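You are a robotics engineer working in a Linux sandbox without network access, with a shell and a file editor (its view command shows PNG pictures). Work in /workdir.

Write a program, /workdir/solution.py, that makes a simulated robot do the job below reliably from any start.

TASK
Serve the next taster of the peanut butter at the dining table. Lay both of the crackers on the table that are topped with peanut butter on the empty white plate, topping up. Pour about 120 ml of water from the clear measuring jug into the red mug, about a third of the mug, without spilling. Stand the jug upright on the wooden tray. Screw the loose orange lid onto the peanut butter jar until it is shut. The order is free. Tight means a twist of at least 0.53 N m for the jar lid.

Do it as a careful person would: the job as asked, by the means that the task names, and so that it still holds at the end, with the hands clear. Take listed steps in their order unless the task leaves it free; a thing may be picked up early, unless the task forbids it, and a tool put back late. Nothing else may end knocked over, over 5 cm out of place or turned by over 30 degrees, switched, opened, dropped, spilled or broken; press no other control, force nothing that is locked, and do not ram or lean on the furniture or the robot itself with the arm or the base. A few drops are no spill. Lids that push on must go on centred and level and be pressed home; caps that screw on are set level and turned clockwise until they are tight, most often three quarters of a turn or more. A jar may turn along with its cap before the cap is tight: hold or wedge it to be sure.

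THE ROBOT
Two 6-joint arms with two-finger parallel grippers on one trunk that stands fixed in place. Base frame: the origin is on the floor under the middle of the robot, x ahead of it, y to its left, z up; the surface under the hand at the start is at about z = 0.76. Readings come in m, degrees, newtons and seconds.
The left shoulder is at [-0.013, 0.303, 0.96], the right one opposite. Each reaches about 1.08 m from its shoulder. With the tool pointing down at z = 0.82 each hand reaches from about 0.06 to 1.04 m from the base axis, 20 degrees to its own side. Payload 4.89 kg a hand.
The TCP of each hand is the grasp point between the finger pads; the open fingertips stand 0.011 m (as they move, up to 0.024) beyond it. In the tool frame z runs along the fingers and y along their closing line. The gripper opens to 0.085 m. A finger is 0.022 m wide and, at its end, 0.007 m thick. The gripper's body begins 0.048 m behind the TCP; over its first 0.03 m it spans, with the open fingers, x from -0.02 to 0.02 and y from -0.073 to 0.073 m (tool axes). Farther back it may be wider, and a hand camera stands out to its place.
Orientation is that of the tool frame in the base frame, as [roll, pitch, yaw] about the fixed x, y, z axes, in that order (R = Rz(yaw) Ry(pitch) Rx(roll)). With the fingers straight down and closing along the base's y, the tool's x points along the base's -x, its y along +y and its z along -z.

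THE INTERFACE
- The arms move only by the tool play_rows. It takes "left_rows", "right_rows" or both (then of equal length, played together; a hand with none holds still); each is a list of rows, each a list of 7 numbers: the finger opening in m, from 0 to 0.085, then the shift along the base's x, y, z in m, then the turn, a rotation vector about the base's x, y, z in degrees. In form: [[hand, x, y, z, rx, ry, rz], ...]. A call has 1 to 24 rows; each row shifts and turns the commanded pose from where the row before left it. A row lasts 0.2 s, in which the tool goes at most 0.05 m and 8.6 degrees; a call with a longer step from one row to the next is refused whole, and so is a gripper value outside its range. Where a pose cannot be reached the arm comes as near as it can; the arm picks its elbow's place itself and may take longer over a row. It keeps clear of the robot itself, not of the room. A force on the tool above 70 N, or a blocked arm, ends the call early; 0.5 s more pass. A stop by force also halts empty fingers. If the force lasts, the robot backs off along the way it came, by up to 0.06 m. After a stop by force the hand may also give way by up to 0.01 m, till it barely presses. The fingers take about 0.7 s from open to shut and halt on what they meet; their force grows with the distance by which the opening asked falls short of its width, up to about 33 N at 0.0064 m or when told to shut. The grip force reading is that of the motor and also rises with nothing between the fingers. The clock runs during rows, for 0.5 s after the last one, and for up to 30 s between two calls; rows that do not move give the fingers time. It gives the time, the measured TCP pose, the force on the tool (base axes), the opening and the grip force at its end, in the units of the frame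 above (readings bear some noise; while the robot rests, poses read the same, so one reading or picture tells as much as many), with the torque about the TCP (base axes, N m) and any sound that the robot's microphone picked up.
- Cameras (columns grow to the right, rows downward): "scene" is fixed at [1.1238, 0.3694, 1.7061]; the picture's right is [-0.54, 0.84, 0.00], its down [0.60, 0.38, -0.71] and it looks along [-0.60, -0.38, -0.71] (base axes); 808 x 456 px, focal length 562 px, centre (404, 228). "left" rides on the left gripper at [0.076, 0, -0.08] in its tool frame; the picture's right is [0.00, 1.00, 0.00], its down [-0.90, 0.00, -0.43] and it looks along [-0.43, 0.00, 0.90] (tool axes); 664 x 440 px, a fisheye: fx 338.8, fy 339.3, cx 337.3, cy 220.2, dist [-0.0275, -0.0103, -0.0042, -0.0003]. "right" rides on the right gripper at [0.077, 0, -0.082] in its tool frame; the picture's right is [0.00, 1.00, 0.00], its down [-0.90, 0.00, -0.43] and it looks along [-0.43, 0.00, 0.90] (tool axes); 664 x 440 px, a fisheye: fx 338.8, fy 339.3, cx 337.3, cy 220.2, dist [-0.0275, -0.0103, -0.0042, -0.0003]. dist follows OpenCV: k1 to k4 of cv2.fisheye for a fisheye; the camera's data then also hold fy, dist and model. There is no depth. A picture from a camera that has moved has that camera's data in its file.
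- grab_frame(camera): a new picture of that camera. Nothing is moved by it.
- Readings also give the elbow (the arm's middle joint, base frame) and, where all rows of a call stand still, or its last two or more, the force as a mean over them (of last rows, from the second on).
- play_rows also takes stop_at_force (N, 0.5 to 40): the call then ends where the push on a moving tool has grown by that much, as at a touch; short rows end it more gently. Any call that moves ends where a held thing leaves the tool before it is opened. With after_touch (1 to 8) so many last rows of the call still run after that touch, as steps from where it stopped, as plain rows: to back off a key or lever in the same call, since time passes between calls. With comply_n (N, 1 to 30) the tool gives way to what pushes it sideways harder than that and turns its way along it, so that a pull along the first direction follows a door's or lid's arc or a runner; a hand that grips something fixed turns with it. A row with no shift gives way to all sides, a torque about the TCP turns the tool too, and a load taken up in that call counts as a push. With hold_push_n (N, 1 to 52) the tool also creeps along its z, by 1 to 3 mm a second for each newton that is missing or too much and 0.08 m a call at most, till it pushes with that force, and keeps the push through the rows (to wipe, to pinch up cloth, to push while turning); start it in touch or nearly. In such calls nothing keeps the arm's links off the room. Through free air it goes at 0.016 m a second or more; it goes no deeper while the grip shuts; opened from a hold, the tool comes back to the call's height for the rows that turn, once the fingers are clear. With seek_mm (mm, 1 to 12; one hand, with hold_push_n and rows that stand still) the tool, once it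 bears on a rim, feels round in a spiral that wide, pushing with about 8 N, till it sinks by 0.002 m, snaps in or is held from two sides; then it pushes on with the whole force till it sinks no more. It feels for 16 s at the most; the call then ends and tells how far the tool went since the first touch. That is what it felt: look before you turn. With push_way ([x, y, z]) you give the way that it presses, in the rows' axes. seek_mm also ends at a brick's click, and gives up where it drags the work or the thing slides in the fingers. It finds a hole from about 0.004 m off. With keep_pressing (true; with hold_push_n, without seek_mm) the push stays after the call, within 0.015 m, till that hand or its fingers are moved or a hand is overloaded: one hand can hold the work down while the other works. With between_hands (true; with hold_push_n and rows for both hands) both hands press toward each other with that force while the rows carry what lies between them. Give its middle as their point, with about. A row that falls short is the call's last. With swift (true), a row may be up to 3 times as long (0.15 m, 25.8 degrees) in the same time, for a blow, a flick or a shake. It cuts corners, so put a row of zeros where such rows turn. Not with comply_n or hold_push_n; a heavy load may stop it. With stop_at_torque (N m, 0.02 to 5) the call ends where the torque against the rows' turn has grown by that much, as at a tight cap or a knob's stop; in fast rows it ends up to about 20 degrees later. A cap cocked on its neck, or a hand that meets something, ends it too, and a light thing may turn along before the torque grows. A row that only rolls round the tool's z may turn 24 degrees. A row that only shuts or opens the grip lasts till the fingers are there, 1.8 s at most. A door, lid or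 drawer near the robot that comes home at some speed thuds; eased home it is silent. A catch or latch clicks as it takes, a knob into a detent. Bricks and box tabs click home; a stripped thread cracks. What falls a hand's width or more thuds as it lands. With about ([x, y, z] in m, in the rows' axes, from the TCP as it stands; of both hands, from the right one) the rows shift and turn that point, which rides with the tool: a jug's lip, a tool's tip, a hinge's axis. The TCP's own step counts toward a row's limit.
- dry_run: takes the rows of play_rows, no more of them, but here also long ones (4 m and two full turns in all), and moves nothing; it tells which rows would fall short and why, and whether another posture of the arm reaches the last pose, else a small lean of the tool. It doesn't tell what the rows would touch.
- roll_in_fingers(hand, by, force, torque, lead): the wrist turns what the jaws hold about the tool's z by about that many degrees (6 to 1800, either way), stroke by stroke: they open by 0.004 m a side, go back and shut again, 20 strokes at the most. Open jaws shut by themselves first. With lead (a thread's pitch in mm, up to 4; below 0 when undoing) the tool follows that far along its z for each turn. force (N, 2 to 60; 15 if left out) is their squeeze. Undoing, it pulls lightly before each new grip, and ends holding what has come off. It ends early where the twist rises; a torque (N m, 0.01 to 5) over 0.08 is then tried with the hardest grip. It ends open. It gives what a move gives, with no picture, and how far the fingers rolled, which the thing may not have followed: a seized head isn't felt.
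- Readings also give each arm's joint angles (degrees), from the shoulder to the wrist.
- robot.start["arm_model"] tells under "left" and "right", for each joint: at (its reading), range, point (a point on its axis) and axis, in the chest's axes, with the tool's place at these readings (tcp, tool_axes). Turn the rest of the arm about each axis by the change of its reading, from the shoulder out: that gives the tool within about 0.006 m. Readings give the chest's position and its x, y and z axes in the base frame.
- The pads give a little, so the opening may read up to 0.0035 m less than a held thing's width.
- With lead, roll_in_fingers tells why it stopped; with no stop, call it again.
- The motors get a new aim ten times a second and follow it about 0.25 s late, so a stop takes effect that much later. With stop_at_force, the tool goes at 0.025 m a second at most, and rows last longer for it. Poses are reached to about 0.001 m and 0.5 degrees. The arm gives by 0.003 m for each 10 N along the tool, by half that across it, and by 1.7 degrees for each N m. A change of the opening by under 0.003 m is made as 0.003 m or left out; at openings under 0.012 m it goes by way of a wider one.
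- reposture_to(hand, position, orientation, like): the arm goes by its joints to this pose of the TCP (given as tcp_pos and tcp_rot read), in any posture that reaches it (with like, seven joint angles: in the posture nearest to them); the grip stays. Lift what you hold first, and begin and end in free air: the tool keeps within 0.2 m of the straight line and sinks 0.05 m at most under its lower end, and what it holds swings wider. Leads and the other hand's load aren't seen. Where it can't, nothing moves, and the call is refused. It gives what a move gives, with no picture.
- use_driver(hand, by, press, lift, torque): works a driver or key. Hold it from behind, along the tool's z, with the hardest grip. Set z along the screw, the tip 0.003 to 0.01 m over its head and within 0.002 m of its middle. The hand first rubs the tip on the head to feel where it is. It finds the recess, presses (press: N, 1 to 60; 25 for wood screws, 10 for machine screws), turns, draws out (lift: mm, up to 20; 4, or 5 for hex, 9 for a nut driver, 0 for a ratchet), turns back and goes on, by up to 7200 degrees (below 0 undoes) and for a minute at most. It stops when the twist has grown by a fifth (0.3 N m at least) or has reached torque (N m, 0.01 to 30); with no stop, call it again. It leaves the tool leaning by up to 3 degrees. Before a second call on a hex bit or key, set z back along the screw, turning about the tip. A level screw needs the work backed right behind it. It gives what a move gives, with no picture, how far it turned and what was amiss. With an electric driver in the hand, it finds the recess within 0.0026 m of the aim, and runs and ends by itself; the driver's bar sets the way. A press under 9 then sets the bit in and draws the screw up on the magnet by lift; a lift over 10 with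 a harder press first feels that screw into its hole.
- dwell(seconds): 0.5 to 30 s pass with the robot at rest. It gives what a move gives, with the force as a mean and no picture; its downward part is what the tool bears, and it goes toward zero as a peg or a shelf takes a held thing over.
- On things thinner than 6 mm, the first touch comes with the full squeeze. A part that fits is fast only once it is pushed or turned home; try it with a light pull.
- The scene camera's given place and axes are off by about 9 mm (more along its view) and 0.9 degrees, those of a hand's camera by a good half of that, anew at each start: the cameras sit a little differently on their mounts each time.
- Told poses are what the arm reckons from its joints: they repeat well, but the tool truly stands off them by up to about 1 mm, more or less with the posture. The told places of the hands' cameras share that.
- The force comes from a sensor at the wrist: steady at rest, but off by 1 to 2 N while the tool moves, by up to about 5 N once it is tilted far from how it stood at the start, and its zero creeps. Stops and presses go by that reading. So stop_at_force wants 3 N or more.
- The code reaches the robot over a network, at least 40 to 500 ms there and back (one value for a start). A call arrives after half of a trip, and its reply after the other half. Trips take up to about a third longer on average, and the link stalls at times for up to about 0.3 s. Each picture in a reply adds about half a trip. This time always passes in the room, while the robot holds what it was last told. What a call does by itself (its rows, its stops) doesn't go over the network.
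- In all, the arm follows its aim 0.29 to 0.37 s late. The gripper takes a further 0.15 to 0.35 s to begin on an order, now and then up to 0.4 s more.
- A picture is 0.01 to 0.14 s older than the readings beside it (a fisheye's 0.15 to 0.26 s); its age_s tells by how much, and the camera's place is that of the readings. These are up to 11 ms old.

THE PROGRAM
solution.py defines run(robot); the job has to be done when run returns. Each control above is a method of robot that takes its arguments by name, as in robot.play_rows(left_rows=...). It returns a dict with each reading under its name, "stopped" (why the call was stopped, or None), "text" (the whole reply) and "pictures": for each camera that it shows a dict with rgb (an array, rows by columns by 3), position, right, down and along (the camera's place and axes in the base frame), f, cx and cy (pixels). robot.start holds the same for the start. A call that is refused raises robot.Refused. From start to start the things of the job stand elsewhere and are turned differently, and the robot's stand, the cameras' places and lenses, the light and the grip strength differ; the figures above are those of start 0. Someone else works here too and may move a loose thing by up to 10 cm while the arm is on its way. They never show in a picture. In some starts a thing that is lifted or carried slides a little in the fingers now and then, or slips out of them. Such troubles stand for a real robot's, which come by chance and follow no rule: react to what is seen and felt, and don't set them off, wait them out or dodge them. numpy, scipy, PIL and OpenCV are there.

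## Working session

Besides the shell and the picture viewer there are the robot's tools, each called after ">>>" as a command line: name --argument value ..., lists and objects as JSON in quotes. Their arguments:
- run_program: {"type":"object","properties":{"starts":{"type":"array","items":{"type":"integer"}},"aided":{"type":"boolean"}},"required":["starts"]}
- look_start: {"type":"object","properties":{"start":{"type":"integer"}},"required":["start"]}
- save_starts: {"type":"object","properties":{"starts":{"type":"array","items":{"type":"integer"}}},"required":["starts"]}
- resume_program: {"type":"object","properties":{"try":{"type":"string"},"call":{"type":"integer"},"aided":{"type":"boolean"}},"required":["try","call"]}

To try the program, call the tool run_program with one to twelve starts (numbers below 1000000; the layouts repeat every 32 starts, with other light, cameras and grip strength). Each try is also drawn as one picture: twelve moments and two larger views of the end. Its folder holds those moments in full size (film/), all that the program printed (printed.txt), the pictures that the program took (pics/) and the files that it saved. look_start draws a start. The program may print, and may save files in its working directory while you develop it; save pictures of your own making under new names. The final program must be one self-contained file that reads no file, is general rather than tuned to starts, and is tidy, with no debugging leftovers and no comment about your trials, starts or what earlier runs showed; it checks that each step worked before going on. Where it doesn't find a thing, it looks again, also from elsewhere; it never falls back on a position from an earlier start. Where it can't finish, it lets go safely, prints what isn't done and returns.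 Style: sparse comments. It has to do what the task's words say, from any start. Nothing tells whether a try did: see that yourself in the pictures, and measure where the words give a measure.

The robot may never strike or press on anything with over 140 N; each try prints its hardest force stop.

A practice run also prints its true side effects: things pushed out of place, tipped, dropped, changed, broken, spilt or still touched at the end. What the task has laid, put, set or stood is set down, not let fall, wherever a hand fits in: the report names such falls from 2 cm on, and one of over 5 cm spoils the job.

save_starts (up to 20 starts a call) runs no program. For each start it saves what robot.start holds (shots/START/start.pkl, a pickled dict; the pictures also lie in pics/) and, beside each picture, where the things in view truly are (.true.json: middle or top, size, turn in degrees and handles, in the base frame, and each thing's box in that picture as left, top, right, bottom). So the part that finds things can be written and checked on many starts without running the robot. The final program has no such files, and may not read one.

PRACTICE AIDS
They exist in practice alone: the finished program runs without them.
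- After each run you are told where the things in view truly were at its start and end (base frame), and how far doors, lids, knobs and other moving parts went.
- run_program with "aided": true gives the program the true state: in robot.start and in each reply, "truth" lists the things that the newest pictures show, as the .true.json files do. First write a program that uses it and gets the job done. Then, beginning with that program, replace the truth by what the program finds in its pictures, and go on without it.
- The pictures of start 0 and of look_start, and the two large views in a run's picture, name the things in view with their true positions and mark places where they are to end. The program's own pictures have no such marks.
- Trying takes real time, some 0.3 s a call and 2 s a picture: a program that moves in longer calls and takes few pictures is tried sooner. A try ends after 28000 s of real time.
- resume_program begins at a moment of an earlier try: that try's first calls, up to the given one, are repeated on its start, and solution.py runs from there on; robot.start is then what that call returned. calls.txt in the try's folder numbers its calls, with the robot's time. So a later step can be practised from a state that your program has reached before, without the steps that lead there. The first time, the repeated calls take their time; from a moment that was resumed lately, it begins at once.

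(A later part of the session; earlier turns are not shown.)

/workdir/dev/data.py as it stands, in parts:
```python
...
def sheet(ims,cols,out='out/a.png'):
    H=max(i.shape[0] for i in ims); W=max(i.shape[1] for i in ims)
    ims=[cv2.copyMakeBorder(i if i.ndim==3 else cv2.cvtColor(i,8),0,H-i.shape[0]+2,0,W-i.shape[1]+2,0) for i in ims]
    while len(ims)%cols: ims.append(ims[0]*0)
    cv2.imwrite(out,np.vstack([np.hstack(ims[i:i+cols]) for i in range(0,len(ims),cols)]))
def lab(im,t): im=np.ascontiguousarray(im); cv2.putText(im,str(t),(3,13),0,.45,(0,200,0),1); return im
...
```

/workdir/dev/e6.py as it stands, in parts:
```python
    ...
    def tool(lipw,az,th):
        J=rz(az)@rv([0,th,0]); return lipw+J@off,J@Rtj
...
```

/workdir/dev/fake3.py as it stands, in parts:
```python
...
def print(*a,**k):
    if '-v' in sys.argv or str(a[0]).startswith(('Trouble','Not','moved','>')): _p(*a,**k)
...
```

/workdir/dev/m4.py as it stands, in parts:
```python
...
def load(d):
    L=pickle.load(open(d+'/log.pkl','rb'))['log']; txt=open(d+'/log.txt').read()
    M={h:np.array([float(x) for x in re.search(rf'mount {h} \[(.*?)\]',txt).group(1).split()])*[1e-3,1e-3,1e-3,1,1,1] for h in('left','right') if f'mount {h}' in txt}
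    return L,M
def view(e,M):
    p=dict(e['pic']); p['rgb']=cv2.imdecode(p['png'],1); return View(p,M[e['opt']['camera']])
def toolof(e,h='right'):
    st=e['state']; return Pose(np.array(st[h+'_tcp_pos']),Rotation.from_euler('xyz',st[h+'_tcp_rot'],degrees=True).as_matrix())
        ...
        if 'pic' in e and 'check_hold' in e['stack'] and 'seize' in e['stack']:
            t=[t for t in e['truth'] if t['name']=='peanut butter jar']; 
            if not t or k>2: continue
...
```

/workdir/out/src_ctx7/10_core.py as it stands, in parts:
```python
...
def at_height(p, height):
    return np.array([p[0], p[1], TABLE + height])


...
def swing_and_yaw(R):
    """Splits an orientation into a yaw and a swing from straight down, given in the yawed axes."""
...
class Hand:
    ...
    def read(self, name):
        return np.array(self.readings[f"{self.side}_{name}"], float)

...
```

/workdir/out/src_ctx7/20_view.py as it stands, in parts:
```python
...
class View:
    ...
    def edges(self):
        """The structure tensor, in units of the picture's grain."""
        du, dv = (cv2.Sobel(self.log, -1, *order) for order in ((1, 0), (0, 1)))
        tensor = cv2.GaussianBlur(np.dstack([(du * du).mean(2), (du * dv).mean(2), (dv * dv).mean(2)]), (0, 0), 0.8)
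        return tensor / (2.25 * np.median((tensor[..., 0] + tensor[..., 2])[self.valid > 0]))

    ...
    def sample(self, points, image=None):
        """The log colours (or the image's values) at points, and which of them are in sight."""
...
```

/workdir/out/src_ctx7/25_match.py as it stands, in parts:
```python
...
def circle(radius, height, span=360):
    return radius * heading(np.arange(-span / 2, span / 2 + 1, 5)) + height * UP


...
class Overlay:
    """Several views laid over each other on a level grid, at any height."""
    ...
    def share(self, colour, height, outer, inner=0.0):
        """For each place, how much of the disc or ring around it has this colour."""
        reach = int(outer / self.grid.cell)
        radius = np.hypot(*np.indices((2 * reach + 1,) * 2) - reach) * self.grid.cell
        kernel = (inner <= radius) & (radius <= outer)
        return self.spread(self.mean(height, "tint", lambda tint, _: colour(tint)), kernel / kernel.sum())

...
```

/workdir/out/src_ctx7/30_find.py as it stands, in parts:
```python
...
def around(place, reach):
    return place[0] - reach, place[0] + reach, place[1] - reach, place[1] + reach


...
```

```bash
cd /workdir && for d in runs/026_*; do echo $d; grep twist $d/log.txt | awk '{printf "%s@%s ", $4,$5}'; echo; done; echo; sed -n 1,60p runs/026_start19/log.txt; cat runs/026_start3/printed.txt
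```

```text
runs/026_start13
-0.27@248.2 0.17@249.2 0.43@251.0 0.26@252.0 0.32@253.4 0.55@254.7 0.58@255.4 0.6@256.1 0.56@257.2 0.49@257.8 0.53@258.9 0.58@259.6 0.55@260.4 0.5@261.0 0.63@262.2 0.58@262.9 0.49@263.6 0.67@264.3 0.53@265.0 0.48@265.6 0.72@266.6 0.57@267.5 0.55@268.1 0.5@268.9 0.71@269.7 0.83@270.4 0.8@271.1 0.94@271.9 
runs/026_start14
-0.19@248.8 0.32@249.9 0.35@251.4 0.41@252.3 0.38@253.6 0.51@254.5 0.5@255.2 0.47@256.2 0.58@257.1 0.53@257.7 0.64@258.7 0.5@259.2 0.48@260.2 0.66@261.0 0.61@261.8 0.76@262.6 0.76@263.4 0.72@264.1 0.71@264.8 0.78@265.6 0.77@266.2 0.77@267.1 0.7@268.0 0.73@268.8 0.73@269.6 0.76@270.3 0.78@271.0 0.69@271.9 0.85@273.0 0.85@273.6 
runs/026_start19
-0.31@249.0 0.35@250.4 0.29@251.8 0.42@253.2 0.22@254.2 0.17@255.8 0.42@257.5 0.36@258.4 0.41@259.6 0.55@260.7 0.73@261.6 0.41@262.2 0.58@263.1 0.52@264.1 0.58@264.8 0.9@265.6 0.69@266.3 0.59@267.0 0.63@267.8 0.78@268.5 0.87@269.4 0.99@270.1 
runs/026_start2
-0.23@248.7 0.3@249.8 0.39@251.3 0.27@252.3 0.21@253.6 0.37@255.4 0.56@256.6 0.56@257.2 0.55@258.1 0.53@258.7 0.48@259.9 0.48@260.6 0.54@261.5 0.64@262.2 0.63@263.0 0.39@263.7 0.5@265.0 0.49@265.8 0.39@266.7 0.62@267.7 0.84@268.4 0.56@269.2 0.61@270.0 0.49@270.8 0.41@271.6 0.91@272.7 0.98@273.5 0.66@274.2 
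runs/026_start3
-0.27@285.8 0.06@286.9 0.3@289.1 0.19@290.4 0.43@292.0 0.41@293.1 0.43@294.1 0.36@295.2 0.46@296.3 0.54@297.1 0.41@297.9 0.59@299.0 0.72@299.9 0.35@300.5 0.62@301.8 0.57@302.6 0.47@303.4 0.68@304.3 0.61@305.0 -0.2@306.5 0.63@307.7 0.62@308.1 0.7@308.7 0.95@309.3 0.83@310.1 
runs/026_start8
-0.07@248.5 0.28@249.7 0.26@251.3 0.27@252.9 0.58@254.1 0.48@255.2 0.43@256.0 0.14@256.8 0.7@258.7 0.33@259.9 0.49@260.9 0.3@261.6 0.54@263.0 0.45@264.0 0.4@264.7 0.64@265.8 0.69@266.6 0.83@267.3 0.79@267.9 0.78@268.7 

  19   35.8 mount right [ 1.4616  2.7723 -1.461   0.231  -0.2468  0.3871]
  39   78.6 mount left [ 0.5188 -2.8425 -0.7452 -0.1438  0.4579  0.0977]
  39   78.6 seek cruet stand [ 0.634  -0.7118] 0.56 err [ 5.  -2.8] 
  39   78.6 seek jug [ 0.2585 -0.1894] 0.58 err [1.5 1.2] -0.6
  39   78.6 seek red mug [0.3304 0.0135] 0.83 err [-1.2 -0.5] 
  39   78.6 seek tray [0.411 0.424] 0.66 err [-0.  0.] 0.8
  39   78.6 seek jar [ 0.7828 -0.3119] 0.66 err [0.8 0.1] 
  39   78.6 seek lid [ 0.5989 -0.2555] 0.89 err [-0.1  0.5] 
  39   78.6 seek plate [ 0.6205 -0.0805] 0.57 err [ 0.5 -0.5] 
  39   78.6 seek cracker [ 0.4996 -0.3652] 0.54 err [0.6 0.8] 0.9
  39   78.6 seek cracker [ 0.5513 -0.4468] 0.46 err [1.3 0.2] -0.7
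  43   97.9 update jug [ 0.2598 -0.189 ] off 0.0014 rating 0.53 err [2.8 1.5] -0.4
  56  128.3 gauge jug 412.365 0.0568 0.45 err [2.3 0.9] -0.4
  60  139.2 update jug [ 0.2598 -0.1902] off 0.0007 rating 0.53 err [2.8 0.3] -0.0
  71  167.4 took jug right yaw -87 lean 70 w 0.0095 h 0.1341
  74  172.0 update red mug [0.3304 0.0135] off None rating 0.83 err [-1.2 -0.5] 
  74  172.0 Trouble: the left arm has no clear way to [0.3  0.06 1.09]
  79  186.3 feel jug True h 0.1032 foot -0.002
  87  205.5 update jug [ 0.2988 -0.2277] off 0.0027 rating 0.43 err [2.8 1.1] -7.6
  97  232.1 took jug right yaw -93 lean 70 w 0.0105 h 0.1339
 100  236.7 update red mug [0.334  0.0122] off 0.0038 rating 0.62 err [ 2.4 -1.8] 
 105  251.2 update red mug [0.3307 0.014 ] off 0.0037 rating 0.7 err [-0.9 -0. ] 
 111  263.3 meter 55.2371 None 0.0826 0.0 0.0105
 113  265.9 meter 56.0371 37.5262 0.2119 14.4332 0.0105
 115  268.6 meter 56.3371 40.8463 0.416 7.7069 0.0105
 117  271.2 meter 56.7064 35.8696 0.3151 0.0 0.0105
 119  273.8 meter 57.4712 44.1756 0.3821 0.6402 0.0105
 121  276.7 meter 58.1314 57.5845 0.3346 3.9482 0.0105
 123  279.3 meter 58.5194 66.8885 0.4044 4.1296 0.0105
 125  281.9 meter 58.8194 71.9929 0.5199 2.7708 0.0105
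 127  284.5 meter 59.1298 79.6884 0.3984 2.4615 0.0105
 129  287.1 meter 59.4298 87.4308 0.4724 2.9688 0.0105
 131  289.8 meter 59.7298 90.887 0.5587 2.1129 0.0105
 133  292.4 meter 60.0298 96.0887 0.5578 1.6336 0.0105
 135  295.0 meter 60.3298 101.3114 0.5915 2.0047 0.0105
 137  297.6 meter 60.6298 105.6796 0.5333 1.8444 0.0105
 139  300.2 meter 60.9298 111.8197 0.4822 2.0208 0.0105
 141  302.5 meter 60.9298 117.9884 0.5709 2.512 0.0105
 146  314.4 served 118.872
 149  320.3 update tray [0.4113 0.4235] off 0.0006 rating 0.66 err [ 0.3 -0.5] 0.2
 157  346.0 feel jug True h 0.1116 foot 0.0062
 167  367.5 update jar [ 0.7828 -0.3109] off 0.001 rating 0.61 err [0.8 1.1] 
 173  384.4 took jar right yaw 90 lean 0 w 0.0707 h 0.0908
 177  396.6 feel jar True h 0.0618 foot 0.0008
 182  405.5 update lid [ 0.5984 -0.256 ] off 0.0007 rating 0.75 err [-0.6 -0. ] 
 187  420.3 took lid right yaw 60 lean 0 w 0.0731 h 0.0494
 192  434.9 hold lid right [-1.9  0.  -0.5] [0.  1.4 0. ]
 207  472.7 update jar [ 0.4213 -0.1528] off 0.0031 rating 0.57 err [ 1.3 -1.8] 
 213  486.2 update jar [ 0.4221 -0.1515] off 0.0015 rating 0.72 err [ 2.1 -0.5] 
 215  488.5 hold lid left [-2.1  0.   1.7] [0.  2.4 0. ]
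 218  496.6 feel lid True h 0.1036 foot 0.0835
 218  496.6 lid touch -0.0005
 239  558.0   twist -0.31 249.0
 241  560.8   twist 0.35 250.4
 243  563.5   twist 0.29 251.8
 245  566.3   twist 0.42 253.2
 247  569.0   twist 0.22 254.2
 249  571.8   twist 0.17 255.8
 251  574.5   twist 0.42 257.5
 253  577.3   twist 0.36 258.4
120 served 118.872
317 Trouble: the cracker slipped out of the right hand
```

```bash
cd /workdir && cat > /tmp/a.py <<'E'
exec(open('/workdir/dev/m4.py').read().split("if __name__")[0])
for d in sorted(glob.glob('runs/026_start*')):
    L,M=load(d)
    print(d)
    print(' survey dwell left moments z:',[e['state']['left_moment'][2] for e in L if e['call']=='dwell' and 'survey' in e['stack']])
    print(' stroke dwell:',[(e['n'],e['state']['left_moment'][2]) for e in L if e['call']=='dwell' and 'stroke' in e['stack']][:6])
    s=[e for e in L if 'stroke' in e['stack']][-14:]
    print(' last',[(e['call'][0],e['state']['left_moment'][2],e['state']['right_moment'][2]) for e in s])
E
python3 /tmp/a.py
```

```text
runs/026_start13
 survey dwell left moments z: [-0.01, 0.0, 0.0, 0.0, 0.0, 0.01, 0.02, 0.01, 0.02, 0.0, 0.01, 0.01]
 stroke dwell: [(207, 0.01), (212, 0.01), (217, 0.01), (222, -0.01), (224, -0.28), (226, 0.16)]
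 last [('p', 0.77, -0.8), ('d', 0.56, -0.58), ('p', 0.77, -0.8), ('d', 0.54, -0.65), ('p', 0.83, -0.87), ('d', 0.49, -0.57), ('p', 0.81, -0.8), ('d', 0.7, -0.73), ('p', 0.87, -0.88), ('d', 0.82, -0.86), ('p', 0.84, -0.89), ('d', 0.79, -0.82), ('p', 0.93, -0.94), ('d', 0.93, -0.93)]
runs/026_start14
 survey dwell left moments z: [0.0, -0.01, -0.02, -0.01, 0.01, 0.0, 0.01, -0.01, 0.0, -0.01, 0.0, 0.0]
 stroke dwell: [(202, 0.0), (207, 0.0), (212, -0.01), (217, 0.01), (219, -0.18), (221, 0.33)]
 last [('p', 0.75, -0.86), ('d', 0.74, -0.84), ('p', 0.82, -0.91), ('d', 0.74, -0.84), ('p', 0.8, -0.89), ('d', 0.77, -0.91), ('p', 0.82, -0.91), ('d', 0.79, -0.91), ('p', 0.87, -0.92), ('d', 0.7, -0.86), ('p', 0.84, -1.0), ('d', 0.86, -0.97), ('p', 0.82, -1.08), ('d', 0.86, -0.98)]
runs/026_start19
 survey dwell left moments z: [-0.03, -0.02, -0.03, -0.03, -0.03, -0.04, -0.01, -0.01, -0.02, -0.04, -0.02, -0.04]
 stroke dwell: [(222, -0.04), (227, -0.07), (232, -0.01), (237, -0.05), (239, -0.36), (241, 0.3)]
 last [('p', 0.83, -0.65), ('d', 0.85, -0.71), ('p', 0.64, -0.55), ('d', 0.64, -0.45), ('p', 0.89, -0.76), ('d', 0.54, -0.51), ('p', 0.83, -0.76), ('d', 0.58, -0.56), ('p', 0.88, -0.89), ('d', 0.73, -0.73), ('p', 0.86, -0.71), ('d', 0.82, -0.61), ('p', 0.74, -0.68), ('d', 0.94, -0.77)]
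runs/026_start2
 survey dwell left moments z: [0.0, 0.0, -0.01, -0.01, -0.01, 0.0, 0.0, 0.0, 0.0, -0.01, 0.0, 0.0]
 stroke dwell: [(203, 0.01), (208, -0.01), (213, 0.0), (218, 0.01), (220, -0.22), (222, 0.31)]
 last [('p', 0.48, -0.75), ('d', 0.57, -0.85), ('p', 0.66, -0.87), ('d', 0.62, -0.89), ('p', 0.64, -0.93), ('d', 0.5, -0.79), ('p', 0.64, -0.92), ('d', 0.42, -0.69), ('p', 0.98, -1.15), ('d', 0.92, -1.17), ('p', 0.92, -1.14), ('d', 0.99, -1.2), ('p', 1.0, -1.3), ('d', 0.67, -0.91)]
runs/026_start3
 survey dwell left moments z: [0.0, 0.01, 0.02, 0.02, 0.01, 0.01, 0.02, 0.0, 0.03, 0.0, 0.01, 0.02]
 stroke dwell: [(197, 0.02), (202, 0.01), (207, 0.06), (212, 0.05), (214, -0.22), (216, 0.11)]
 last [('p', 0.03, 0.16), ('d', 0.03, 0.18), ('p', -0.15, 0.26), ('d', -0.17, 0.32), ('p', 0.52, -0.37), ('d', 0.66, -0.43), ('p', 0.84, -0.58), ('d', 0.65, -0.44), ('p', 0.87, -0.69), ('d', 0.73, -0.56), ('p', 0.89, -0.72), ('d', 0.98, -0.76), ('p', 0.97, -0.76), ('d', 0.86, -0.63)]
runs/026_start8
 survey dwell left moments z: [0.01, 0.01, 0.0, 0.01, 0.01, 0.0, 0.02, 0.0, 0.02, -0.01, 0.01, 0.01]
 stroke dwell: [(195, 0.0), (200, 0.01), (205, -0.01), (210, -0.05), (212, -0.12), (214, 0.23)]
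 last [('p', 0.75, -0.12), ('d', 0.4, 0.42), ('p', 0.48, 0.18), ('d', 0.35, 0.38), ('p', 0.86, -0.04), ('d', 0.59, 0.06), ('p', 0.77, -0.01), ('d', 0.64, 0.08), ('p', 0.71, 0.06), ('d', 0.78, -0.06), ('p', 0.7, 0.0), ('d', 0.74, -0.09), ('p', 0.81, -0.14), ('d', 0.73, -0.01)]
```

```bash
cd /workdir && cat > /tmp/a.py <<'E'
exec(open('/workdir/dev/m4.py').read().split("if __name__")[0])
ims=[]
for d,ns in (('runs/026_start2',(334,337,340)),('runs/026_start13',(339,342,394)),('runs/026_start19',(74,100,105))):
    L,M=load(d)
    for e in L:
        if e['n'] in ns and 'pic' in e:
            v=view(e,M); ims.append(lab(v.rgb[...,::-1],f"{d[-7:]} {e['n']} {e['stack'][-3:]}")); print(e['n'],toolof(e,e['opt']['camera']).position,swing_and_yaw(toolof(e,e['opt']['camera']).rotation))
            if 'start19' not in d:
                t=[t for t in e['truth'] if t['name']=='peanut butter jar'][0]; o=Overlay([v],around(t['centre'],.07)); i=o.grid.x.shape[0]//2
                print('  edges',o.edges(circle(.036,.099))[i-3:i+4,i-3:i+4].max(),'tan',o.share(tan,.099,.03)[i,i], v.sample(at_height(t['centre'],.099)+circle(.02,0)[::12],v.tint)[0].round(2))
sheet(ims,3)
E
python3 /tmp/a.py
```

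```text
334 [ 0.3324 -0.1908  1.0897] (array([-0.2, -0.2,  0. ]), np.float64(179.59965093344073))
  edges 0.7194313 tan 0.506295 [[-0.55  0.46  0.59]
 [-0.25  0.31  0.22]
 [ 0.04  0.15  0.07]
 [-0.27  0.31  0.24]
 [-0.57  0.45  0.61]
 [-0.65  0.49  0.75]
 [-0.55  0.46  0.59]]
337 [ 0.376  -0.1513  0.938 ] (array([0.1, 0.1, 0. ]), np.float64(-179.80008726650692))
  edges 0.75072384 tan 0.18720718 [[-0.18  0.27  0.18]
 [ 0.16  0.07  0.05]
 [ 0.21 -0.01  0.1 ]
 [ 0.17  0.07  0.05]
 [-0.26  0.31  0.25]
 [-0.38  0.36  0.37]
 [-0.18  0.27  0.18]]
340 [ 0.3316 -0.1901  1.0904] (array([0.1, 0.1, 0. ]), np.float64(-179.90008726650692))
  edges 0.730868 tan 0.49748647 [[-0.53  0.44  0.58]
 [-0.22  0.29  0.21]
 [ 0.05  0.14  0.06]
 [-0.26  0.3   0.24]
 [-0.55  0.45  0.58]
 [-0.66  0.48  0.76]
 [-0.53  0.44  0.58]]
339 [ 0.3378 -0.1508  1.0896] (array([ 0.1, -0.1,  0. ]), np.float64(-179.99991273349312))
  edges 0.7375466 tan 0.4479715 [[-0.55  0.42  0.54]
 [-0.24  0.28  0.19]
 [ 0.07  0.07  0.05]
 [-0.22  0.26  0.17]
 [-0.56  0.41  0.53]
 [-0.66  0.46  0.67]
 [-0.55  0.42  0.54]]
342 [ 0.3822 -0.1118  0.9384] (array([ 0.1, -0.1,  0. ]), np.float64(-179.99991273349312))
  edges 0.77511775 tan 0.16683531 [[-0.3   0.28  0.2 ]
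 [-0.03  0.15  0.08]
 [ 0.14 -0.01  0.08]
 [ 0.15 -0.02  0.08]
 [-0.18  0.23  0.14]
 [-0.36  0.32  0.27]
 [-0.3   0.28  0.2 ]]
394 [ 0.3823 -0.1113  0.9376] (array([-0.3, -0.2,  0. ]), np.float64(150.09947639949652))
  edges 0.7710438 tan 0.5352778 [[-0.68  0.47  0.81]
 [-0.76  0.48  1.07]
 [-0.67  0.47  0.87]
 [-0.3   0.31  0.3 ]
 [ 0.18 -0.03  0.08]
 [-0.25  0.27  0.21]
 [-0.68  0.47  0.81]]
74 [0.3594 0.1436 1.1302] (array([-0.1, -0.2,  0. ]), np.float64(119.89982546685329))
100 [0.3601 0.144  1.1296] (array([-0. , -0.2,  0. ]), np.float64(119.89999999999999))
105 [0.2626 0.1118 0.95  ] (array([-0.2,  0.2,  0. ]), np.float64(20.300349066559278))
```

View /workdir/out/a.png

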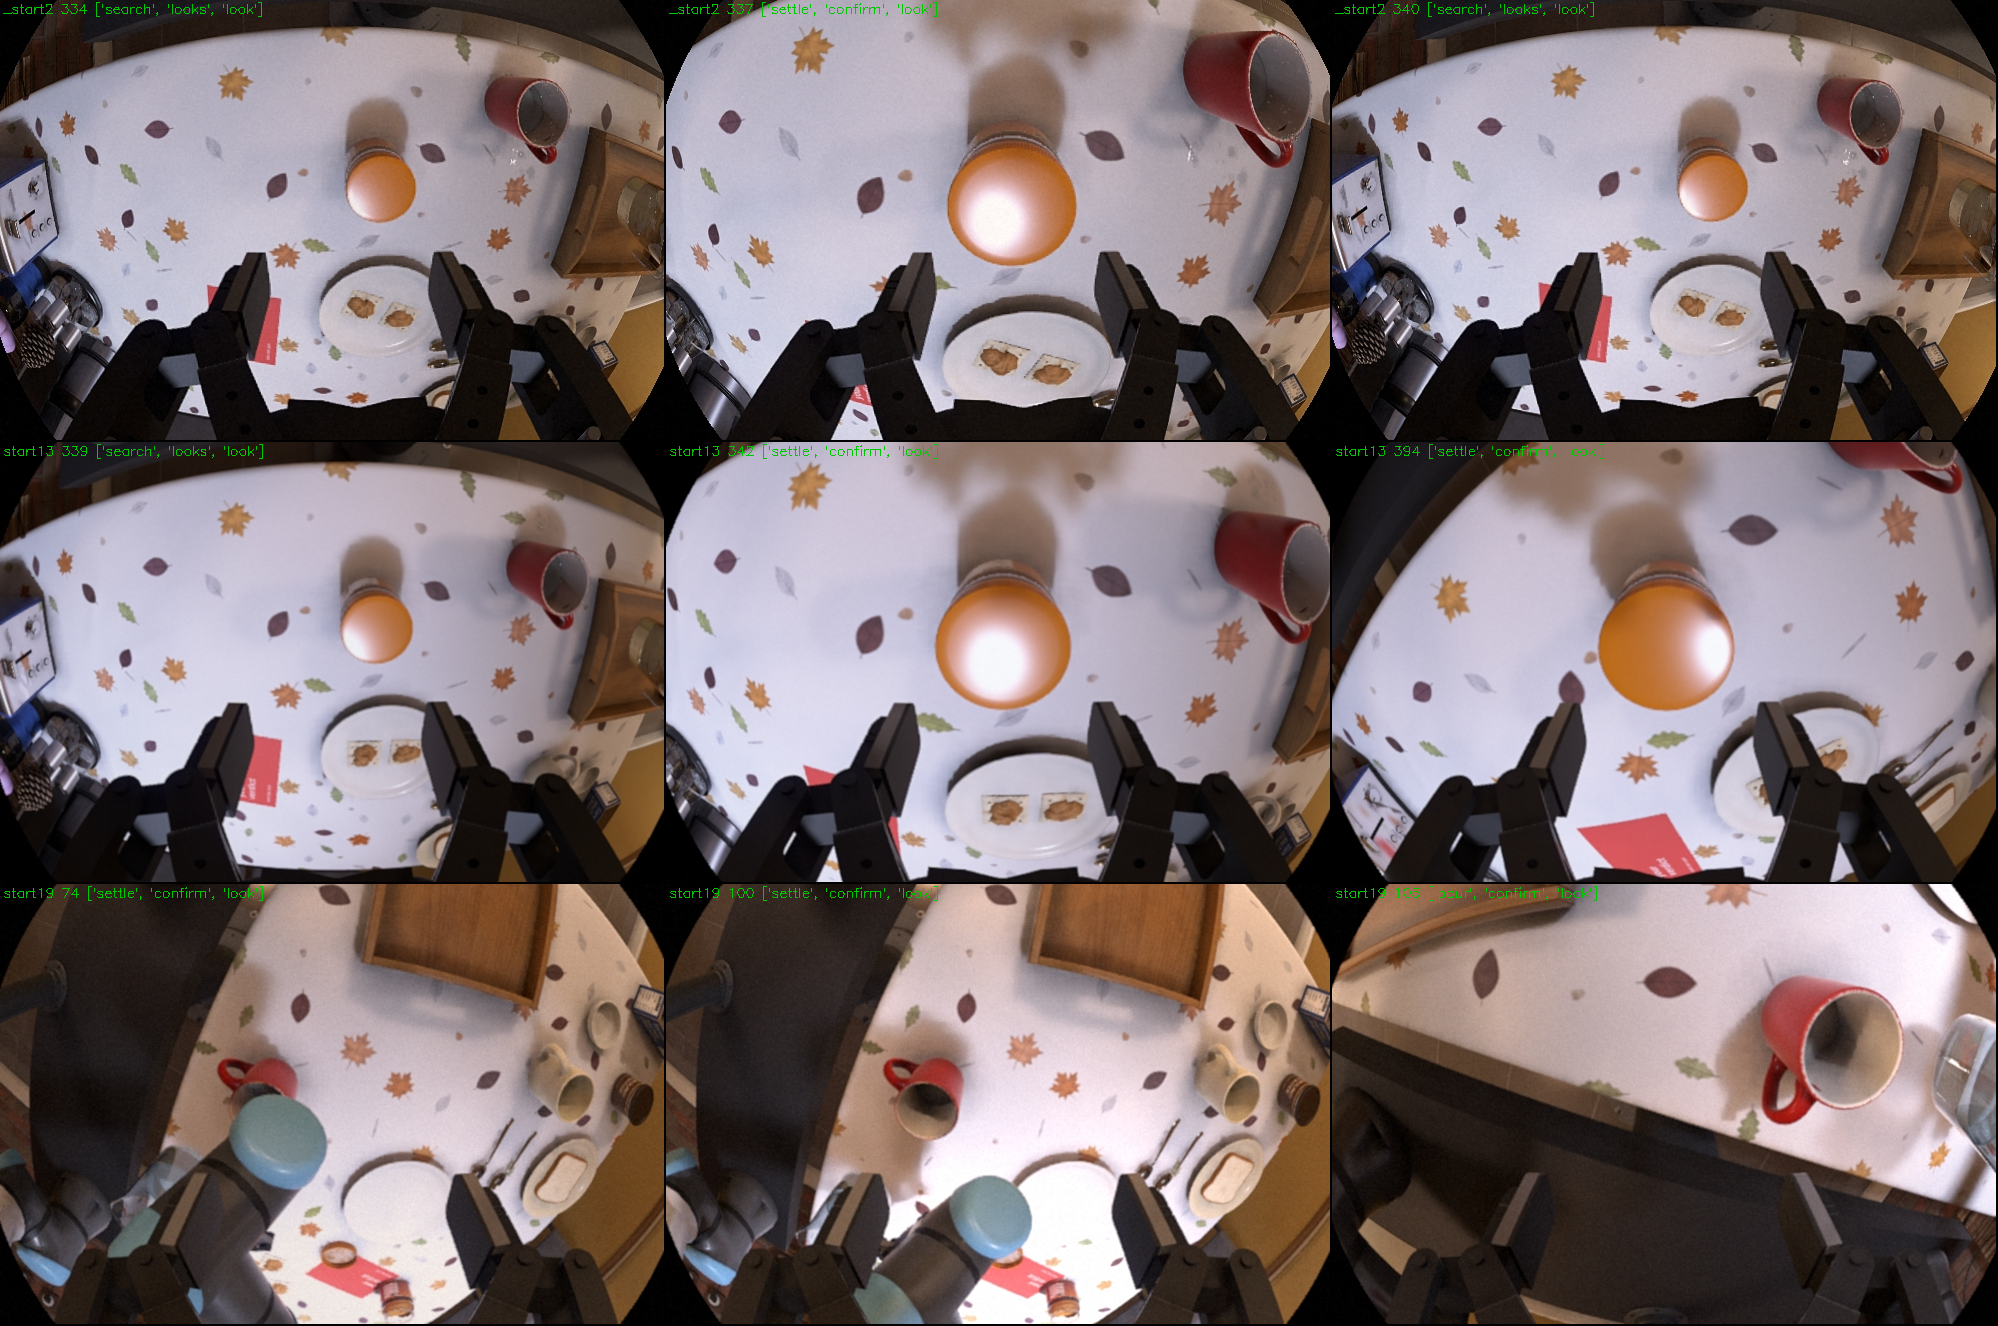

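```bash
cd /workdir && cat dev/tr.py; cat > /tmp/a.py <<'E'
exec(open('/workdir/dev/m4.py').read().split("if __name__")[0])
for d in sorted(glob.glob('runs/026_start*')):
    L,M=load(d); print(d); last=None
    for e in L:
        t=[t for t in e['truth'] or [] if t['name']=='measuring jug']
        if t and 'pic' in e and any(k in e['stack'] for k in('pour','stand_jug')) and ('meter' not in e['stack'] or last!='meter' or d.endswith('t3')):
            t=t[0]; tool=toolof(e); last='meter' if 'meter' in e['stack'] else ''
            print('  ',e['n'],e['stack'][2:4],e['opt']['camera'],'c in tool',((np.array(t['centre'])-tool.position)@tool.rotation*1e3).round(1),'tilt',t['tilt'],'yaw',t['yaw'],'w',e['state']['right_grip_width'],'F',e['state']['right_force'],'M',e['state']['right_moment'])
print(t)
E
python3 /tmp/a.py
```

```text
# tr.py rundir n0 n1 hand [truthname]: one line per call
import sys,pickle,numpy as np
d,n0,n1,h=sys.argv[1],int(sys.argv[2]),int(sys.argv[3]),sys.argv[4]; nm=sys.argv[5] if len(sys.argv)>5 else None
for e in pickle.load(open(d+'/log.pkl','rb'))['log']:
    if not n0<=e['n']<=n1: continue
    s=e['state']; st='>'.join(x for x in e['stack'] if x not in('attempt','do','play','sweep','call','g','move','wait'))[-26:]
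    if 'pic' in e: print(e['n'],'pic',[(t['centre'],t['yaw'],t.get('tilt')) for t in e['truth'] or [] if t['name']==nm]); continue
    extra={k:v for k,v in s.items() if 'sound' in k or 'heard' in k}
    print(e['n'],round(s['clock'],1),st,s[h+'_tcp_pos'],s[h+'_tcp_rot'],'w',s[h+'_grip_width'],'g',s[h+'_grasp_force'],'F',s[h+'_force'],'M',s[h+'_moment'],(s.get('stopped') or '')[:70],extra or '')
runs/026_start13
   74 ['pour', 'settle'] left c in tool [-33.3 -80.1   9.5] tilt 1 yaw -158.0 w 0.0097 F [0.9, 2.6, -7.2] M [-0.48, 0.42, -0.25]
   81 ['pour', 'confirm'] left c in tool [-32.9 -79.6  10.5] tilt 0 yaw 17.0 w 0.0101 F [-0.5, -1.4, -5.3] M [0.18, -0.5, -0.11]
   85 ['pour', 'meter'] left c in tool [-32.8 -79.6  10.6] tilt 51 yaw 17.0 w 0.0097 F [0.2, -1.5, -6.2] M [0.19, -0.09, 0.05]
   130 ['pour', 'look'] left c in tool [-33.2 -80.2  10.4] tilt 1 yaw 17.0 w 0.0097 F [-0.4, -1.5, -4.3] M [0.19, -0.37, -0.08]
   134 ['stand_jug', 'settle'] left c in tool [-33.2 -80.2  10.4] tilt 0 yaw 17.0 w 0.0097 F [-0.4, -1.8, -4.6] M [0.23, -0.36, -0.09]
   138 ['stand_jug', 'look'] left c in tool [-32.7 -79.8  10.4] tilt 0 yaw 16.0 w 0.0097 F [-0.1, -1.9, -4.7] M [0.25, -0.36, -0.07]
runs/026_start14
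   73 ['pour', 'settle'] left c in tool [-32.5  79.9  11.8] tilt 1 yaw -91.0 w 0.0095 F [-2.3, -2.1, -4.9] M [-0.38, -0.29, -0.32]
   78 ['pour', 'confirm'] left c in tool [-32.5  79.4  11.5] tilt 0 yaw -122.0 w 0.0095 F [-1.3, -1.0, -4.5] M [-0.46, -0.01, -0.2]
   82 ['pour', 'meter'] left c in tool [-31.9  79.8  11.6] tilt 51 yaw -122.0 w 0.0095 F [-2.3, -2.2, -4.9] M [-0.04, -0.2, -0.4]
   125 ['pour', 'look'] left c in tool [-32.6  79.5  10.5] tilt 0 yaw -122.0 w 0.0095 F [-1.5, -1.3, -3.7] M [-0.3, -0.02, -0.25]
   129 ['stand_jug', 'settle'] left c in tool [-32.6  79.5  10.5] tilt 0 yaw -122.0 w 0.0095 F [-1.7, -1.3, -3.6] M [-0.3, -0.05, -0.27]
   135 ['stand_jug', 'look'] left c in tool [-33.2  80.1  10.9] tilt 0 yaw -136.0 w 0.0095 F [-1.3, -0.6, -3.5] M [-0.31, 0.08, -0.15]
runs/026_start19
   74 ['pour', 'settle'] left c in tool [-33.   79.7   8.9] tilt 1 yaw 2.0 w 0.0095 F [2.3, -2.6, -9.2] M [-0.39, -0.45, -0.37]
   100 ['pour', 'settle'] left c in tool [-32.4  80.2   8.5] tilt 1 yaw -1.0 w 0.0105 F [2.8, -2.0, -8.8] M [-0.43, -0.35, -0.45]
   105 ['pour', 'confirm'] left c in tool [-32.7  80.8   8. ] tilt 1 yaw -71.0 w 0.0109 F [2.4, 0.5, -6.1] M [-0.59, 0.14, -0.01]
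   109 ['pour', 'meter'] left c in tool [-32.3  80.3   8.2] tilt 50 yaw -69.0 w 0.0105 F [2.6, 0.0, -6.1] M [-0.23, 0.18, -0.2]
   146 ['pour', 'look'] left c in tool [-32.7  80.6   8.4] tilt 1 yaw -71.0 w 0.0109 F [2.7, 1.2, -4.9] M [-0.52, 0.18, 0.09]
   149 ['stand_jug', 'settle'] left c in tool [-32.3  80.6   7.8] tilt 1 yaw -71.0 w 0.0109 F [1.3, 0.4, -5.6] M [-0.5, 0.2, 0.03]
   155 ['stand_jug', 'look'] left c in tool [-32.2  79.6   7.9] tilt 1 yaw -116.0 w 0.0109 F [0.7, 3.1, -3.5] M [-0.58, 0.23, 0.45]
runs/026_start2
   70 ['pour', 'settle'] left c in tool [-33.5 -80.2   8.5] tilt 1 yaw 60.0 w 0.01 F [-3.6, 0.0, -6.9] M [0.57, -0.29, -0.24]
   76 ['pour', 'confirm'] left c in tool [-33.3 -80.2   8.9] tilt 0 yaw 15.0 w 0.01 F [-1.7, -0.2, -7.8] M [0.47, -0.49, -0.23]
   80 ['pour', 'meter'] left c in tool [-33.  -79.4   8.3] tilt 51 yaw 14.0 w 0.01 F [-1.0, 0.0, -8.0] M [0.4, -0.15, -0.16]
   127 ['pour', 'look'] left c in tool [-33.6 -80.2   8.9] tilt 0 yaw 15.0 w 0.0096 F [-1.6, -0.4, -6.7] M [0.44, -0.38, -0.24]
   131 ['stand_jug', 'settle'] left c in tool [-33.6 -80.1   8.8] tilt 0 yaw 15.0 w 0.01 F [-1.9, -0.4, -7.0] M [0.49, -0.38, -0.27]
   135 ['stand_jug', 'look'] left c in tool [-33.1 -79.4   9. ] tilt 0 yaw 15.0 w 0.01 F [-1.5, -0.4, -6.7] M [0.45, -0.38, -0.23]
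runs/026_start3
   73 ['pour', 'settle'] left c in tool [-33.   79.8   7.9] tilt 1 yaw -98.0 w 0.0101 F [-2.3, -1.1, -5.8] M [-0.37, -0.06, -0.17]
   77 ['pour', 'confirm'] left c in tool [-35.9  79.6   7.6] tilt 8 yaw -86.0 w 0.0104 F [-2.7, -1.4, -5.4] M [-0.36, -0.21, -0.17]
   81 ['pour', 'meter'] left c in tool [-33.3  79.8   8.5] tilt 52 yaw -85.0 w 0.0095 F [-3.8, -1.3, -6.0] M [-0.06, -0.12, -0.03]
   83 ['pour', 'meter'] left c in tool [-33.7  80.7   9.5] tilt 56 yaw -84.0 w 0.0095 F [-3.8, -2.0, -5.6] M [0.0, -0.14, -0.11]
   85 ['pour', 'meter'] left c in tool [-33.5  79.6   9.5] tilt 56 yaw -85.0 w 0.0095 F [-4.0, -1.6, -5.7] M [0.0, -0.15, -0.06]
   87 ['pour', 'meter'] left c in tool [-33.4  79.8   9.6] tilt 56 yaw -85.0 w 0.0095 F [-4.1, -1.7, -5.9] M [-0.02, -0.12, -0.06]
   89 ['pour', 'meter'] left c in tool [-33.7  80.1   9.2] tilt 57 yaw -84.0 w 0.0095 F [-4.5, -1.3, -5.6] M [-0.01, -0.16, -0.01]
   91 ['pour', 'meter'] left c in tool [-33.9  80.2   9.1] tilt 57 yaw -84.0 w 0.0095 F [-4.3, -1.4, -5.9] M [-0.02, -0.1, -0.01]
   93 ['pour', 'meter'] left c in tool [-33.6  80.4   9.4] tilt 58 yaw -84.0 w 0.0095 F [-4.6, -1.7, -5.4] M [0.03, -0.15, -0.05]
   95 ['pour', 'meter'] left c in tool [-33.6  80.4   9.4] tilt 58 yaw -84.0 w 0.0095 F [-4.6, -1.7, -5.3] M [0.03, -0.15, -0.03]
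   97 ['pour', 'meter'] left c in tool [-33.1  80.2   9.2] tilt 59 yaw -84.0 w 0.0095 F [-4.2, -1.7, -5.5] M [0.02, -0.11, -0.04]
   99 ['pour', 'meter'] left c in tool [-33.   80.3   9.3] tilt 59 yaw -84.0 w 0.0095 F [-4.2, -1.3, -4.9] M [0.03, -0.18, 0.0]
   101 ['pour', 'meter'] left c in tool [-33.2  80.4   9. ] tilt 59 yaw -84.0 w 0.0095 F [-4.3, -1.4, -4.9] M [0.04, -0.17, -0.01]
   103 ['pour', 'meter'] left c in tool [-33.1  79.8   9.3] tilt 60 yaw -84.0 w 0.0095 F [-4.2, -1.4, -4.8] M [0.04, -0.17, -0.02]
   105 ['pour', 'meter'] left c in tool [-32.8  80.3   9.1] tilt 60 yaw -84.0 w 0.0095 F [-4.2, -1.6, -4.6] M [0.04, -0.18, -0.04]
   107 ['pour', 'meter'] left c in tool [-33.5  80.1   9.5] tilt 60 yaw -83.0 w 0.0095 F [-4.3, -1.6, -4.6] M [0.06, -0.16, -0.02]
   109 ['pour', 'meter'] left c in tool [-33.5  80.7   8.6] tilt 60 yaw -83.0 w 0.0095 F [-4.2, -1.7, -4.6] M [0.05, -0.16, -0.05]
   111 ['pour', 'meter'] left c in tool [-33.5  80.7   8.6] tilt 60 yaw -83.0 w 0.0095 F [-4.3, -1.2, -4.4] M [0.05, -0.19, 0.02]
   113 ['pour', 'meter'] left c in tool [-33.2  80.    9.3] tilt 61 yaw -84.0 w 0.0095 F [-4.3, -1.6, -4.8] M [0.05, -0.13, -0.03]
   115 ['pour', 'meter'] left c in tool [-33.3  80.4   8.7] tilt 61 yaw -84.0 w 0.0095 F [-4.3, -1.4, -4.5] M [0.05, -0.17, 0.0]
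   120 ['pour', 'look'] left c in tool [-33.8  80.    9.6] tilt 12 yaw -87.0 w 0.0095 F [-2.6, -1.0, -3.8] M [-0.28, -0.26, -0.1]
   123 ['stand_jug', 'settle'] left c in tool [-33.8  80.    9.6] tilt 12 yaw -87.0 w 0.0095 F [-2.5, -1.0, -3.8] M [-0.28, -0.24, -0.12]
   129 ['stand_jug', 'look'] left c in tool [-34.6  79.5  12.1] tilt 13 yaw -117.0 w 0.0095 F [-0.9, -0.7, -3.2] M [-0.29, -0.03, -0.07]
runs/026_start8
   73 ['pour', 'settle'] left c in tool [-32.9 -79.9  11.6] tilt 1 yaw 94.0 w 0.0096 F [0.5, 1.8, -3.1] M [0.46, -0.24, 0.25]
   80 ['pour', 'confirm'] left c in tool [-32.3 -80.   11.5] tilt 0 yaw -13.0 w 0.0096 F [3.0, 1.9, -4.1] M [-0.33, -0.25, 0.45]
   84 ['pour', 'meter'] left c in tool [-32.9 -79.7  11.2] tilt 51 yaw -12.0 w 0.0096 F [3.3, 0.7, -4.2] M [-0.11, 0.15, 0.45]
   119 ['pour', 'look'] left c in tool [-32.8 -80.4  11.4] tilt 0 yaw -13.0 w 0.0096 F [3.9, 0.6, -2.7] M [-0.27, -0.1, 0.61]
   122 ['stand_jug', 'settle'] left c in tool [-32.8 -80.4  11.4] tilt 0 yaw -13.0 w 0.0096 F [3.5, 0.1, -2.8] M [-0.26, -0.11, 0.57]
   128 ['stand_jug', 'look'] left c in tool [-32.7 -80.   11.6] tilt 0 yaw 33.0 w 0.0096 F [3.2, 2.9, -1.6] M [-0.21, -0.35, 0.66]
[{'name': 'measuring jug', 'centre': [0.434, 0.426, 0.841], 'size': [0.173, 0.12, 0.145], 'yaw': 31.0, 'tilt': 0, 'foot_top_z': [0.769, 0.914], 'handles': [[0.503, 0.468, 0.849]]}]
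```

```bash
cd /workdir && cat > /tmp/b.py <<'E'
exec(open('/workdir/dev/m4.py').read().split("if __name__")[0])
for d in sorted(glob.glob('runs/01[78]_start*')+glob.glob('runs/022_start*')):
    try: L,M=load(d)
    except Exception as x: print(d,x); continue
    print(d,list(M),[(e['n'],e['stack'][-3:-1],[t['tilt'] for t in e['truth'] or [] if t['name']=='measuring jug']) for e in L if 'pic' in e and e['opt']['camera']=='right' and e['state']['right_grip_width']<.02])
E
python3 /tmp/b.py
```

```text
runs/017_start3 ['right'] [(50, ['rel'], [0]), (53, ['rel'], [4]), (57, ['rel'], [4]), (61, ['rel'], [4]), (64, ['rel'], [38]), (69, ['rel'], [4]), (73, ['rel'], [4]), (77, ['rel'], [4]), (81, ['rel'], [4]), (84, ['rel'], [38]), (89, ['rel'], [5]), (93, ['rel'], [5]), (97, ['rel'], [5]), (101, ['rel'], [5]), (104, ['rel'], [37]), (109, ['rel'], [5]), (113, ['rel'], [5]), (117, ['rel'], [5]), (121, ['rel'], [5]), (124, ['rel'], [38]), (128, ['rel'], [9])]
runs/017_start6 ['right'] [(51, ['rel'], [0]), (54, ['rel'], [2]), (58, ['rel'], [2]), (62, ['rel'], [2]), (65, ['rel'], [37]), (70, ['rel'], [2]), (74, ['rel'], [2]), (78, ['rel'], [2]), (82, ['rel'], [2]), (85, ['rel'], [37]), (90, ['rel'], [2]), (94, ['rel'], [2]), (98, ['rel'], [2]), (102, ['rel'], [2]), (105, ['rel'], [37]), (110, ['rel'], [2]), (114, ['rel'], [2]), (118, ['rel'], [2]), (122, ['rel'], [2]), (125, ['rel'], [37]), (129, ['rel'], [2])]
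runs/018_start3 ['right'] [(43, ['rel'], [0]), (46, ['rel'], [3]), (49, ['rel'], [5]), (52, ['rel'], [5]), (55, ['rel'], [5]), (64, ['rel'], [0]), (67, ['rel'], [3]), (70, ['rel'], [3]), (73, ['rel'], [3]), (76, ['rel'], [3]), (85, ['rel'], [0]), (88, ['rel'], [3]), (91, ['rel'], [3]), (94, ['rel'], [3]), (97, ['rel'], [2]), (106, ['rel'], [0]), (109, ['rel'], [3]), (112, ['rel'], [3]), (115, ['rel'], [3]), (118, ['rel'], [2]), (127, ['rel'], [0]), (130, ['rel'], [3]), (133, ['rel'], [3]), (136, ['rel'], [3]), (139, ['rel'], [2]), (148, ['rel'], [0]), (151, ['rel'], [3]), (154, ['rel'], [3]), (157, ['rel'], [2]), (160, ['rel'], [2]), (169, ['rel'], [0]), (172, ['rel'], [3]), (175, ['rel'], [3]), (178, ['rel'], [3]), (181, ['rel'], [3]), (190, ['rel'], [0]), (193, ['rel'], [3]), (196, ['rel'], [3]), (199, ['rel'], [3]), (202, ['rel'], [2])]
runs/018_start5 ['right'] [(44, ['rel'], [0]), (47, ['rel'], [3]), (50, ['rel'], [3]), (53, ['rel'], [3]), (56, ['rel'], [2]), (65, ['rel'], [0]), (68, ['rel'], [3]), (71, ['rel'], [3]), (74, ['rel'], [3]), (77, ['rel'], [2]), (86, ['rel'], [0]), (89, ['rel'], [3]), (92, ['rel'], [3]), (95, ['rel'], [3]), (98, ['rel'], [2]), (107, ['rel'], [0]), (110, ['rel'], [3]), (113, ['rel'], [3]), (116, ['rel'], [3]), (119, ['rel'], [2]), (128, ['rel'], [0]), (131, ['rel'], [3]), (134, ['rel'], [3]), (137, ['rel'], [5]), (140, ['rel'], [5]), (149, ['rel'], [0]), (152, ['rel'], [3]), (155, ['rel'], [3]), (158, ['rel'], [3]), (161, ['rel'], [2]), (170, ['rel'], [0]), (173, ['rel'], [3]), (176, ['rel'], [3]), (179, ['rel'], [3]), (182, ['rel'], [2]), (191, ['rel'], [0]), (194, ['rel'], [3]), (197, ['rel'], [3]), (200, ['rel'], [3]), (203, ['rel'], [2])]
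runs/018_start7 ['right'] [(42, ['rel'], [0]), (45, ['rel'], [3]), (48, ['rel'], [3]), (51, ['rel'], [3]), (54, ['rel'], [2]), (63, ['rel'], [0]), (66, ['rel'], [3]), (69, ['rel'], [3]), (72, ['rel'], [3]), (75, ['rel'], [2]), (84, ['rel'], [0]), (87, ['rel'], [3]), (90, ['rel'], [3]), (93, ['rel'], [2]), (96, ['rel'], [2]), (105, ['rel'], [0]), (108, ['rel'], [3]), (111, ['rel'], [3]), (114, ['rel'], [3]), (117, ['rel'], [2]), (126, ['rel'], [0]), (129, ['rel'], [3]), (132, ['rel'], [3]), (135, ['rel'], [3]), (138, ['rel'], [2]), (147, ['rel'], [0]), (150, ['rel'], [2]), (153, ['rel'], [3]), (156, ['rel'], [3]), (159, ['rel'], [2]), (168, ['rel'], [0]), (171, ['rel'], [3]), (174, ['rel'], [3]), (177, ['rel'], [3]), (180, ['rel'], [2]), (189, ['rel'], [0]), (192, ['rel'], [3]), (195, ['rel'], [3]), (198, ['rel'], [3]), (201, ['rel'], [3])]
runs/022_start3 ['right'] [(30, ['rel'], [0]), (32, ['rel'], [0]), (34, ['rel'], [4]), (37, ['rel'], [4]), (40, ['rel'], [6]), (43, ['rel'], [0]), (45, ['rel'], [3]), (52, ['rel'], [0]), (54, ['rel'], [0]), (56, ['rel'], [1]), (59, ['rel'], [1]), (62, ['rel'], [1]), (65, ['rel'], [0]), (67, ['rel'], [0]), (74, ['rel'], [0]), (76, ['rel'], [0]), (78, ['rel'], [0]), (81, ['rel'], [1]), (84, ['rel'], [1]), (87, ['rel'], [0]), (89, ['rel'], [0]), (96, ['rel'], [0]), (98, ['rel'], [0]), (100, ['rel'], [1]), (103, ['rel'], [1]), (106, ['rel'], [1]), (109, ['rel'], [0]), (111, ['rel'], [0]), (118, ['rel'], [0]), (120, ['rel'], [0]), (122, ['rel'], [1]), (125, ['rel'], [1]), (128, ['rel'], [1]), (131, ['rel'], [0]), (133, ['rel'], [0]), (140, ['rel'], [0]), (142, ['rel'], [0]), (144, ['rel'], [1]), (147, ['rel'], [2]), (150, ['rel'], [1]), (153, ['rel'], [0]), (155, ['rel'], [0]), (162, ['rel'], [0]), (164, ['rel'], [0]), (166, ['rel'], [0]),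 (169, ['rel'], [0]), (172, ['rel'], [0]), (184, ['rel'], [0]), (186, ['rel'], [0]), (188, ['rel'], [1]), (191, ['rel'], [5]), (194, ['rel'], [5]), (197, ['rel'], [0]), (199, ['rel'], [0]), (206, ['rel'], [0]), (208, ['rel'], [0]), (210, ['rel'], [0]), (213, ['rel'], [0]), (216, ['rel'], [4]), (219, ['rel'], [0]), (221, ['rel'], [0])]
runs/022_start5 ['right'] [(30, ['rel'], [0]), (32, ['rel'], [0]), (34, ['rel'], [0]), (37, ['rel'], [1]), (40, ['rel'], [0]), (52, ['rel'], [0]), (54, ['rel'], [0]), (56, ['rel'], [1]), (59, ['rel'], [0]), (62, ['rel'], [1]), (74, ['rel'], [0]), (76, ['rel'], [0]), (78, ['rel'], [0]), (81, ['rel'], [0]), (84, ['rel'], [0]), (96, ['rel'], [0]), (98, ['rel'], [0]), (100, ['rel'], [1]), (103, ['rel'], [1]), (106, ['rel'], [1]), (118, ['rel'], [0]), (120, ['rel'], [0]), (122, ['rel'], [1]), (125, ['rel'], [5]), (128, ['rel'], [7]), (140, ['rel'], [0]), (142, ['rel'], [0]), (144, ['rel'], [0]), (147, ['rel'], [1]), (150, ['rel'], [1]), (162, ['rel'], [0]), (164, ['rel'], [0]), (166, ['rel'], [0]), (169, ['rel'], [5]), (172, ['rel'], [7]), (184, ['rel'], [0]), (186, ['rel'], [0]), (188, ['rel'], [1]), (191, ['rel'], [1]), (194, ['rel'], [1]), (206, ['rel'], [0]), (208, ['rel'], [0]), (210, ['rel'], [8]), (213, ['rel'], [7]), (216, ['rel'], [6])]
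runs/022_start7 ['right'] [(31, ['rel'], [0]), (33, ['rel'], [0]), (35, ['rel'], [0]), (38, ['rel'], [5]), (41, ['rel'], [5]), (44, ['rel'], [0]), (46, ['rel'], [0]), (53, ['rel'], [0]), (55, ['rel'], [0]), (57, ['rel'], [0]), (60, ['rel'], [0]), (63, ['rel'], [0]), (75, ['rel'], [0]), (77, ['rel'], [0]), (79, ['rel'], [0]), (82, ['rel'], [0]), (85, ['rel'], [0]), (88, ['rel'], [0]), (97, ['rel'], [0]), (99, ['rel'], [0]), (101, ['rel'], [1]), (104, ['rel'], [2]), (107, ['rel'], [1]), (110, ['rel'], [0]), (112, ['rel'], [0]), (119, ['rel'], [0]), (121, ['rel'], [0]), (123, ['rel'], [1]), (126, ['rel'], [1]), (129, ['rel'], [1]), (132, ['rel'], [0]), (134, ['rel'], [0]), (141, ['rel'], [0]), (143, ['rel'], [0]), (145, ['rel'], [1]), (148, ['rel'], [1]), (151, ['rel'], [3]), (154, ['rel'], [0]), (156, ['rel'], [0]), (163, ['rel'], [0]), (165, ['rel'], [0]), (167, ['rel'], [0]), (170, ['rel'], [3]), (173, ['rel'], [3]), (176, ['rel'], [0]), (178, ['rel'], [0]), (185, ['rel'], [0]), (187, ['rel'], [0]), (189, ['rel'], [0]), (192, ['rel'], [0]), (195, ['rel'], [0]), (207, ['rel'], [0]), (209, ['rel'], [0]), (211, ['rel'], [1]), (214, ['rel'], [3]), (217, ['rel'], [4]), (220, ['rel'], [0]), (222, ['rel'], [0])]
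```

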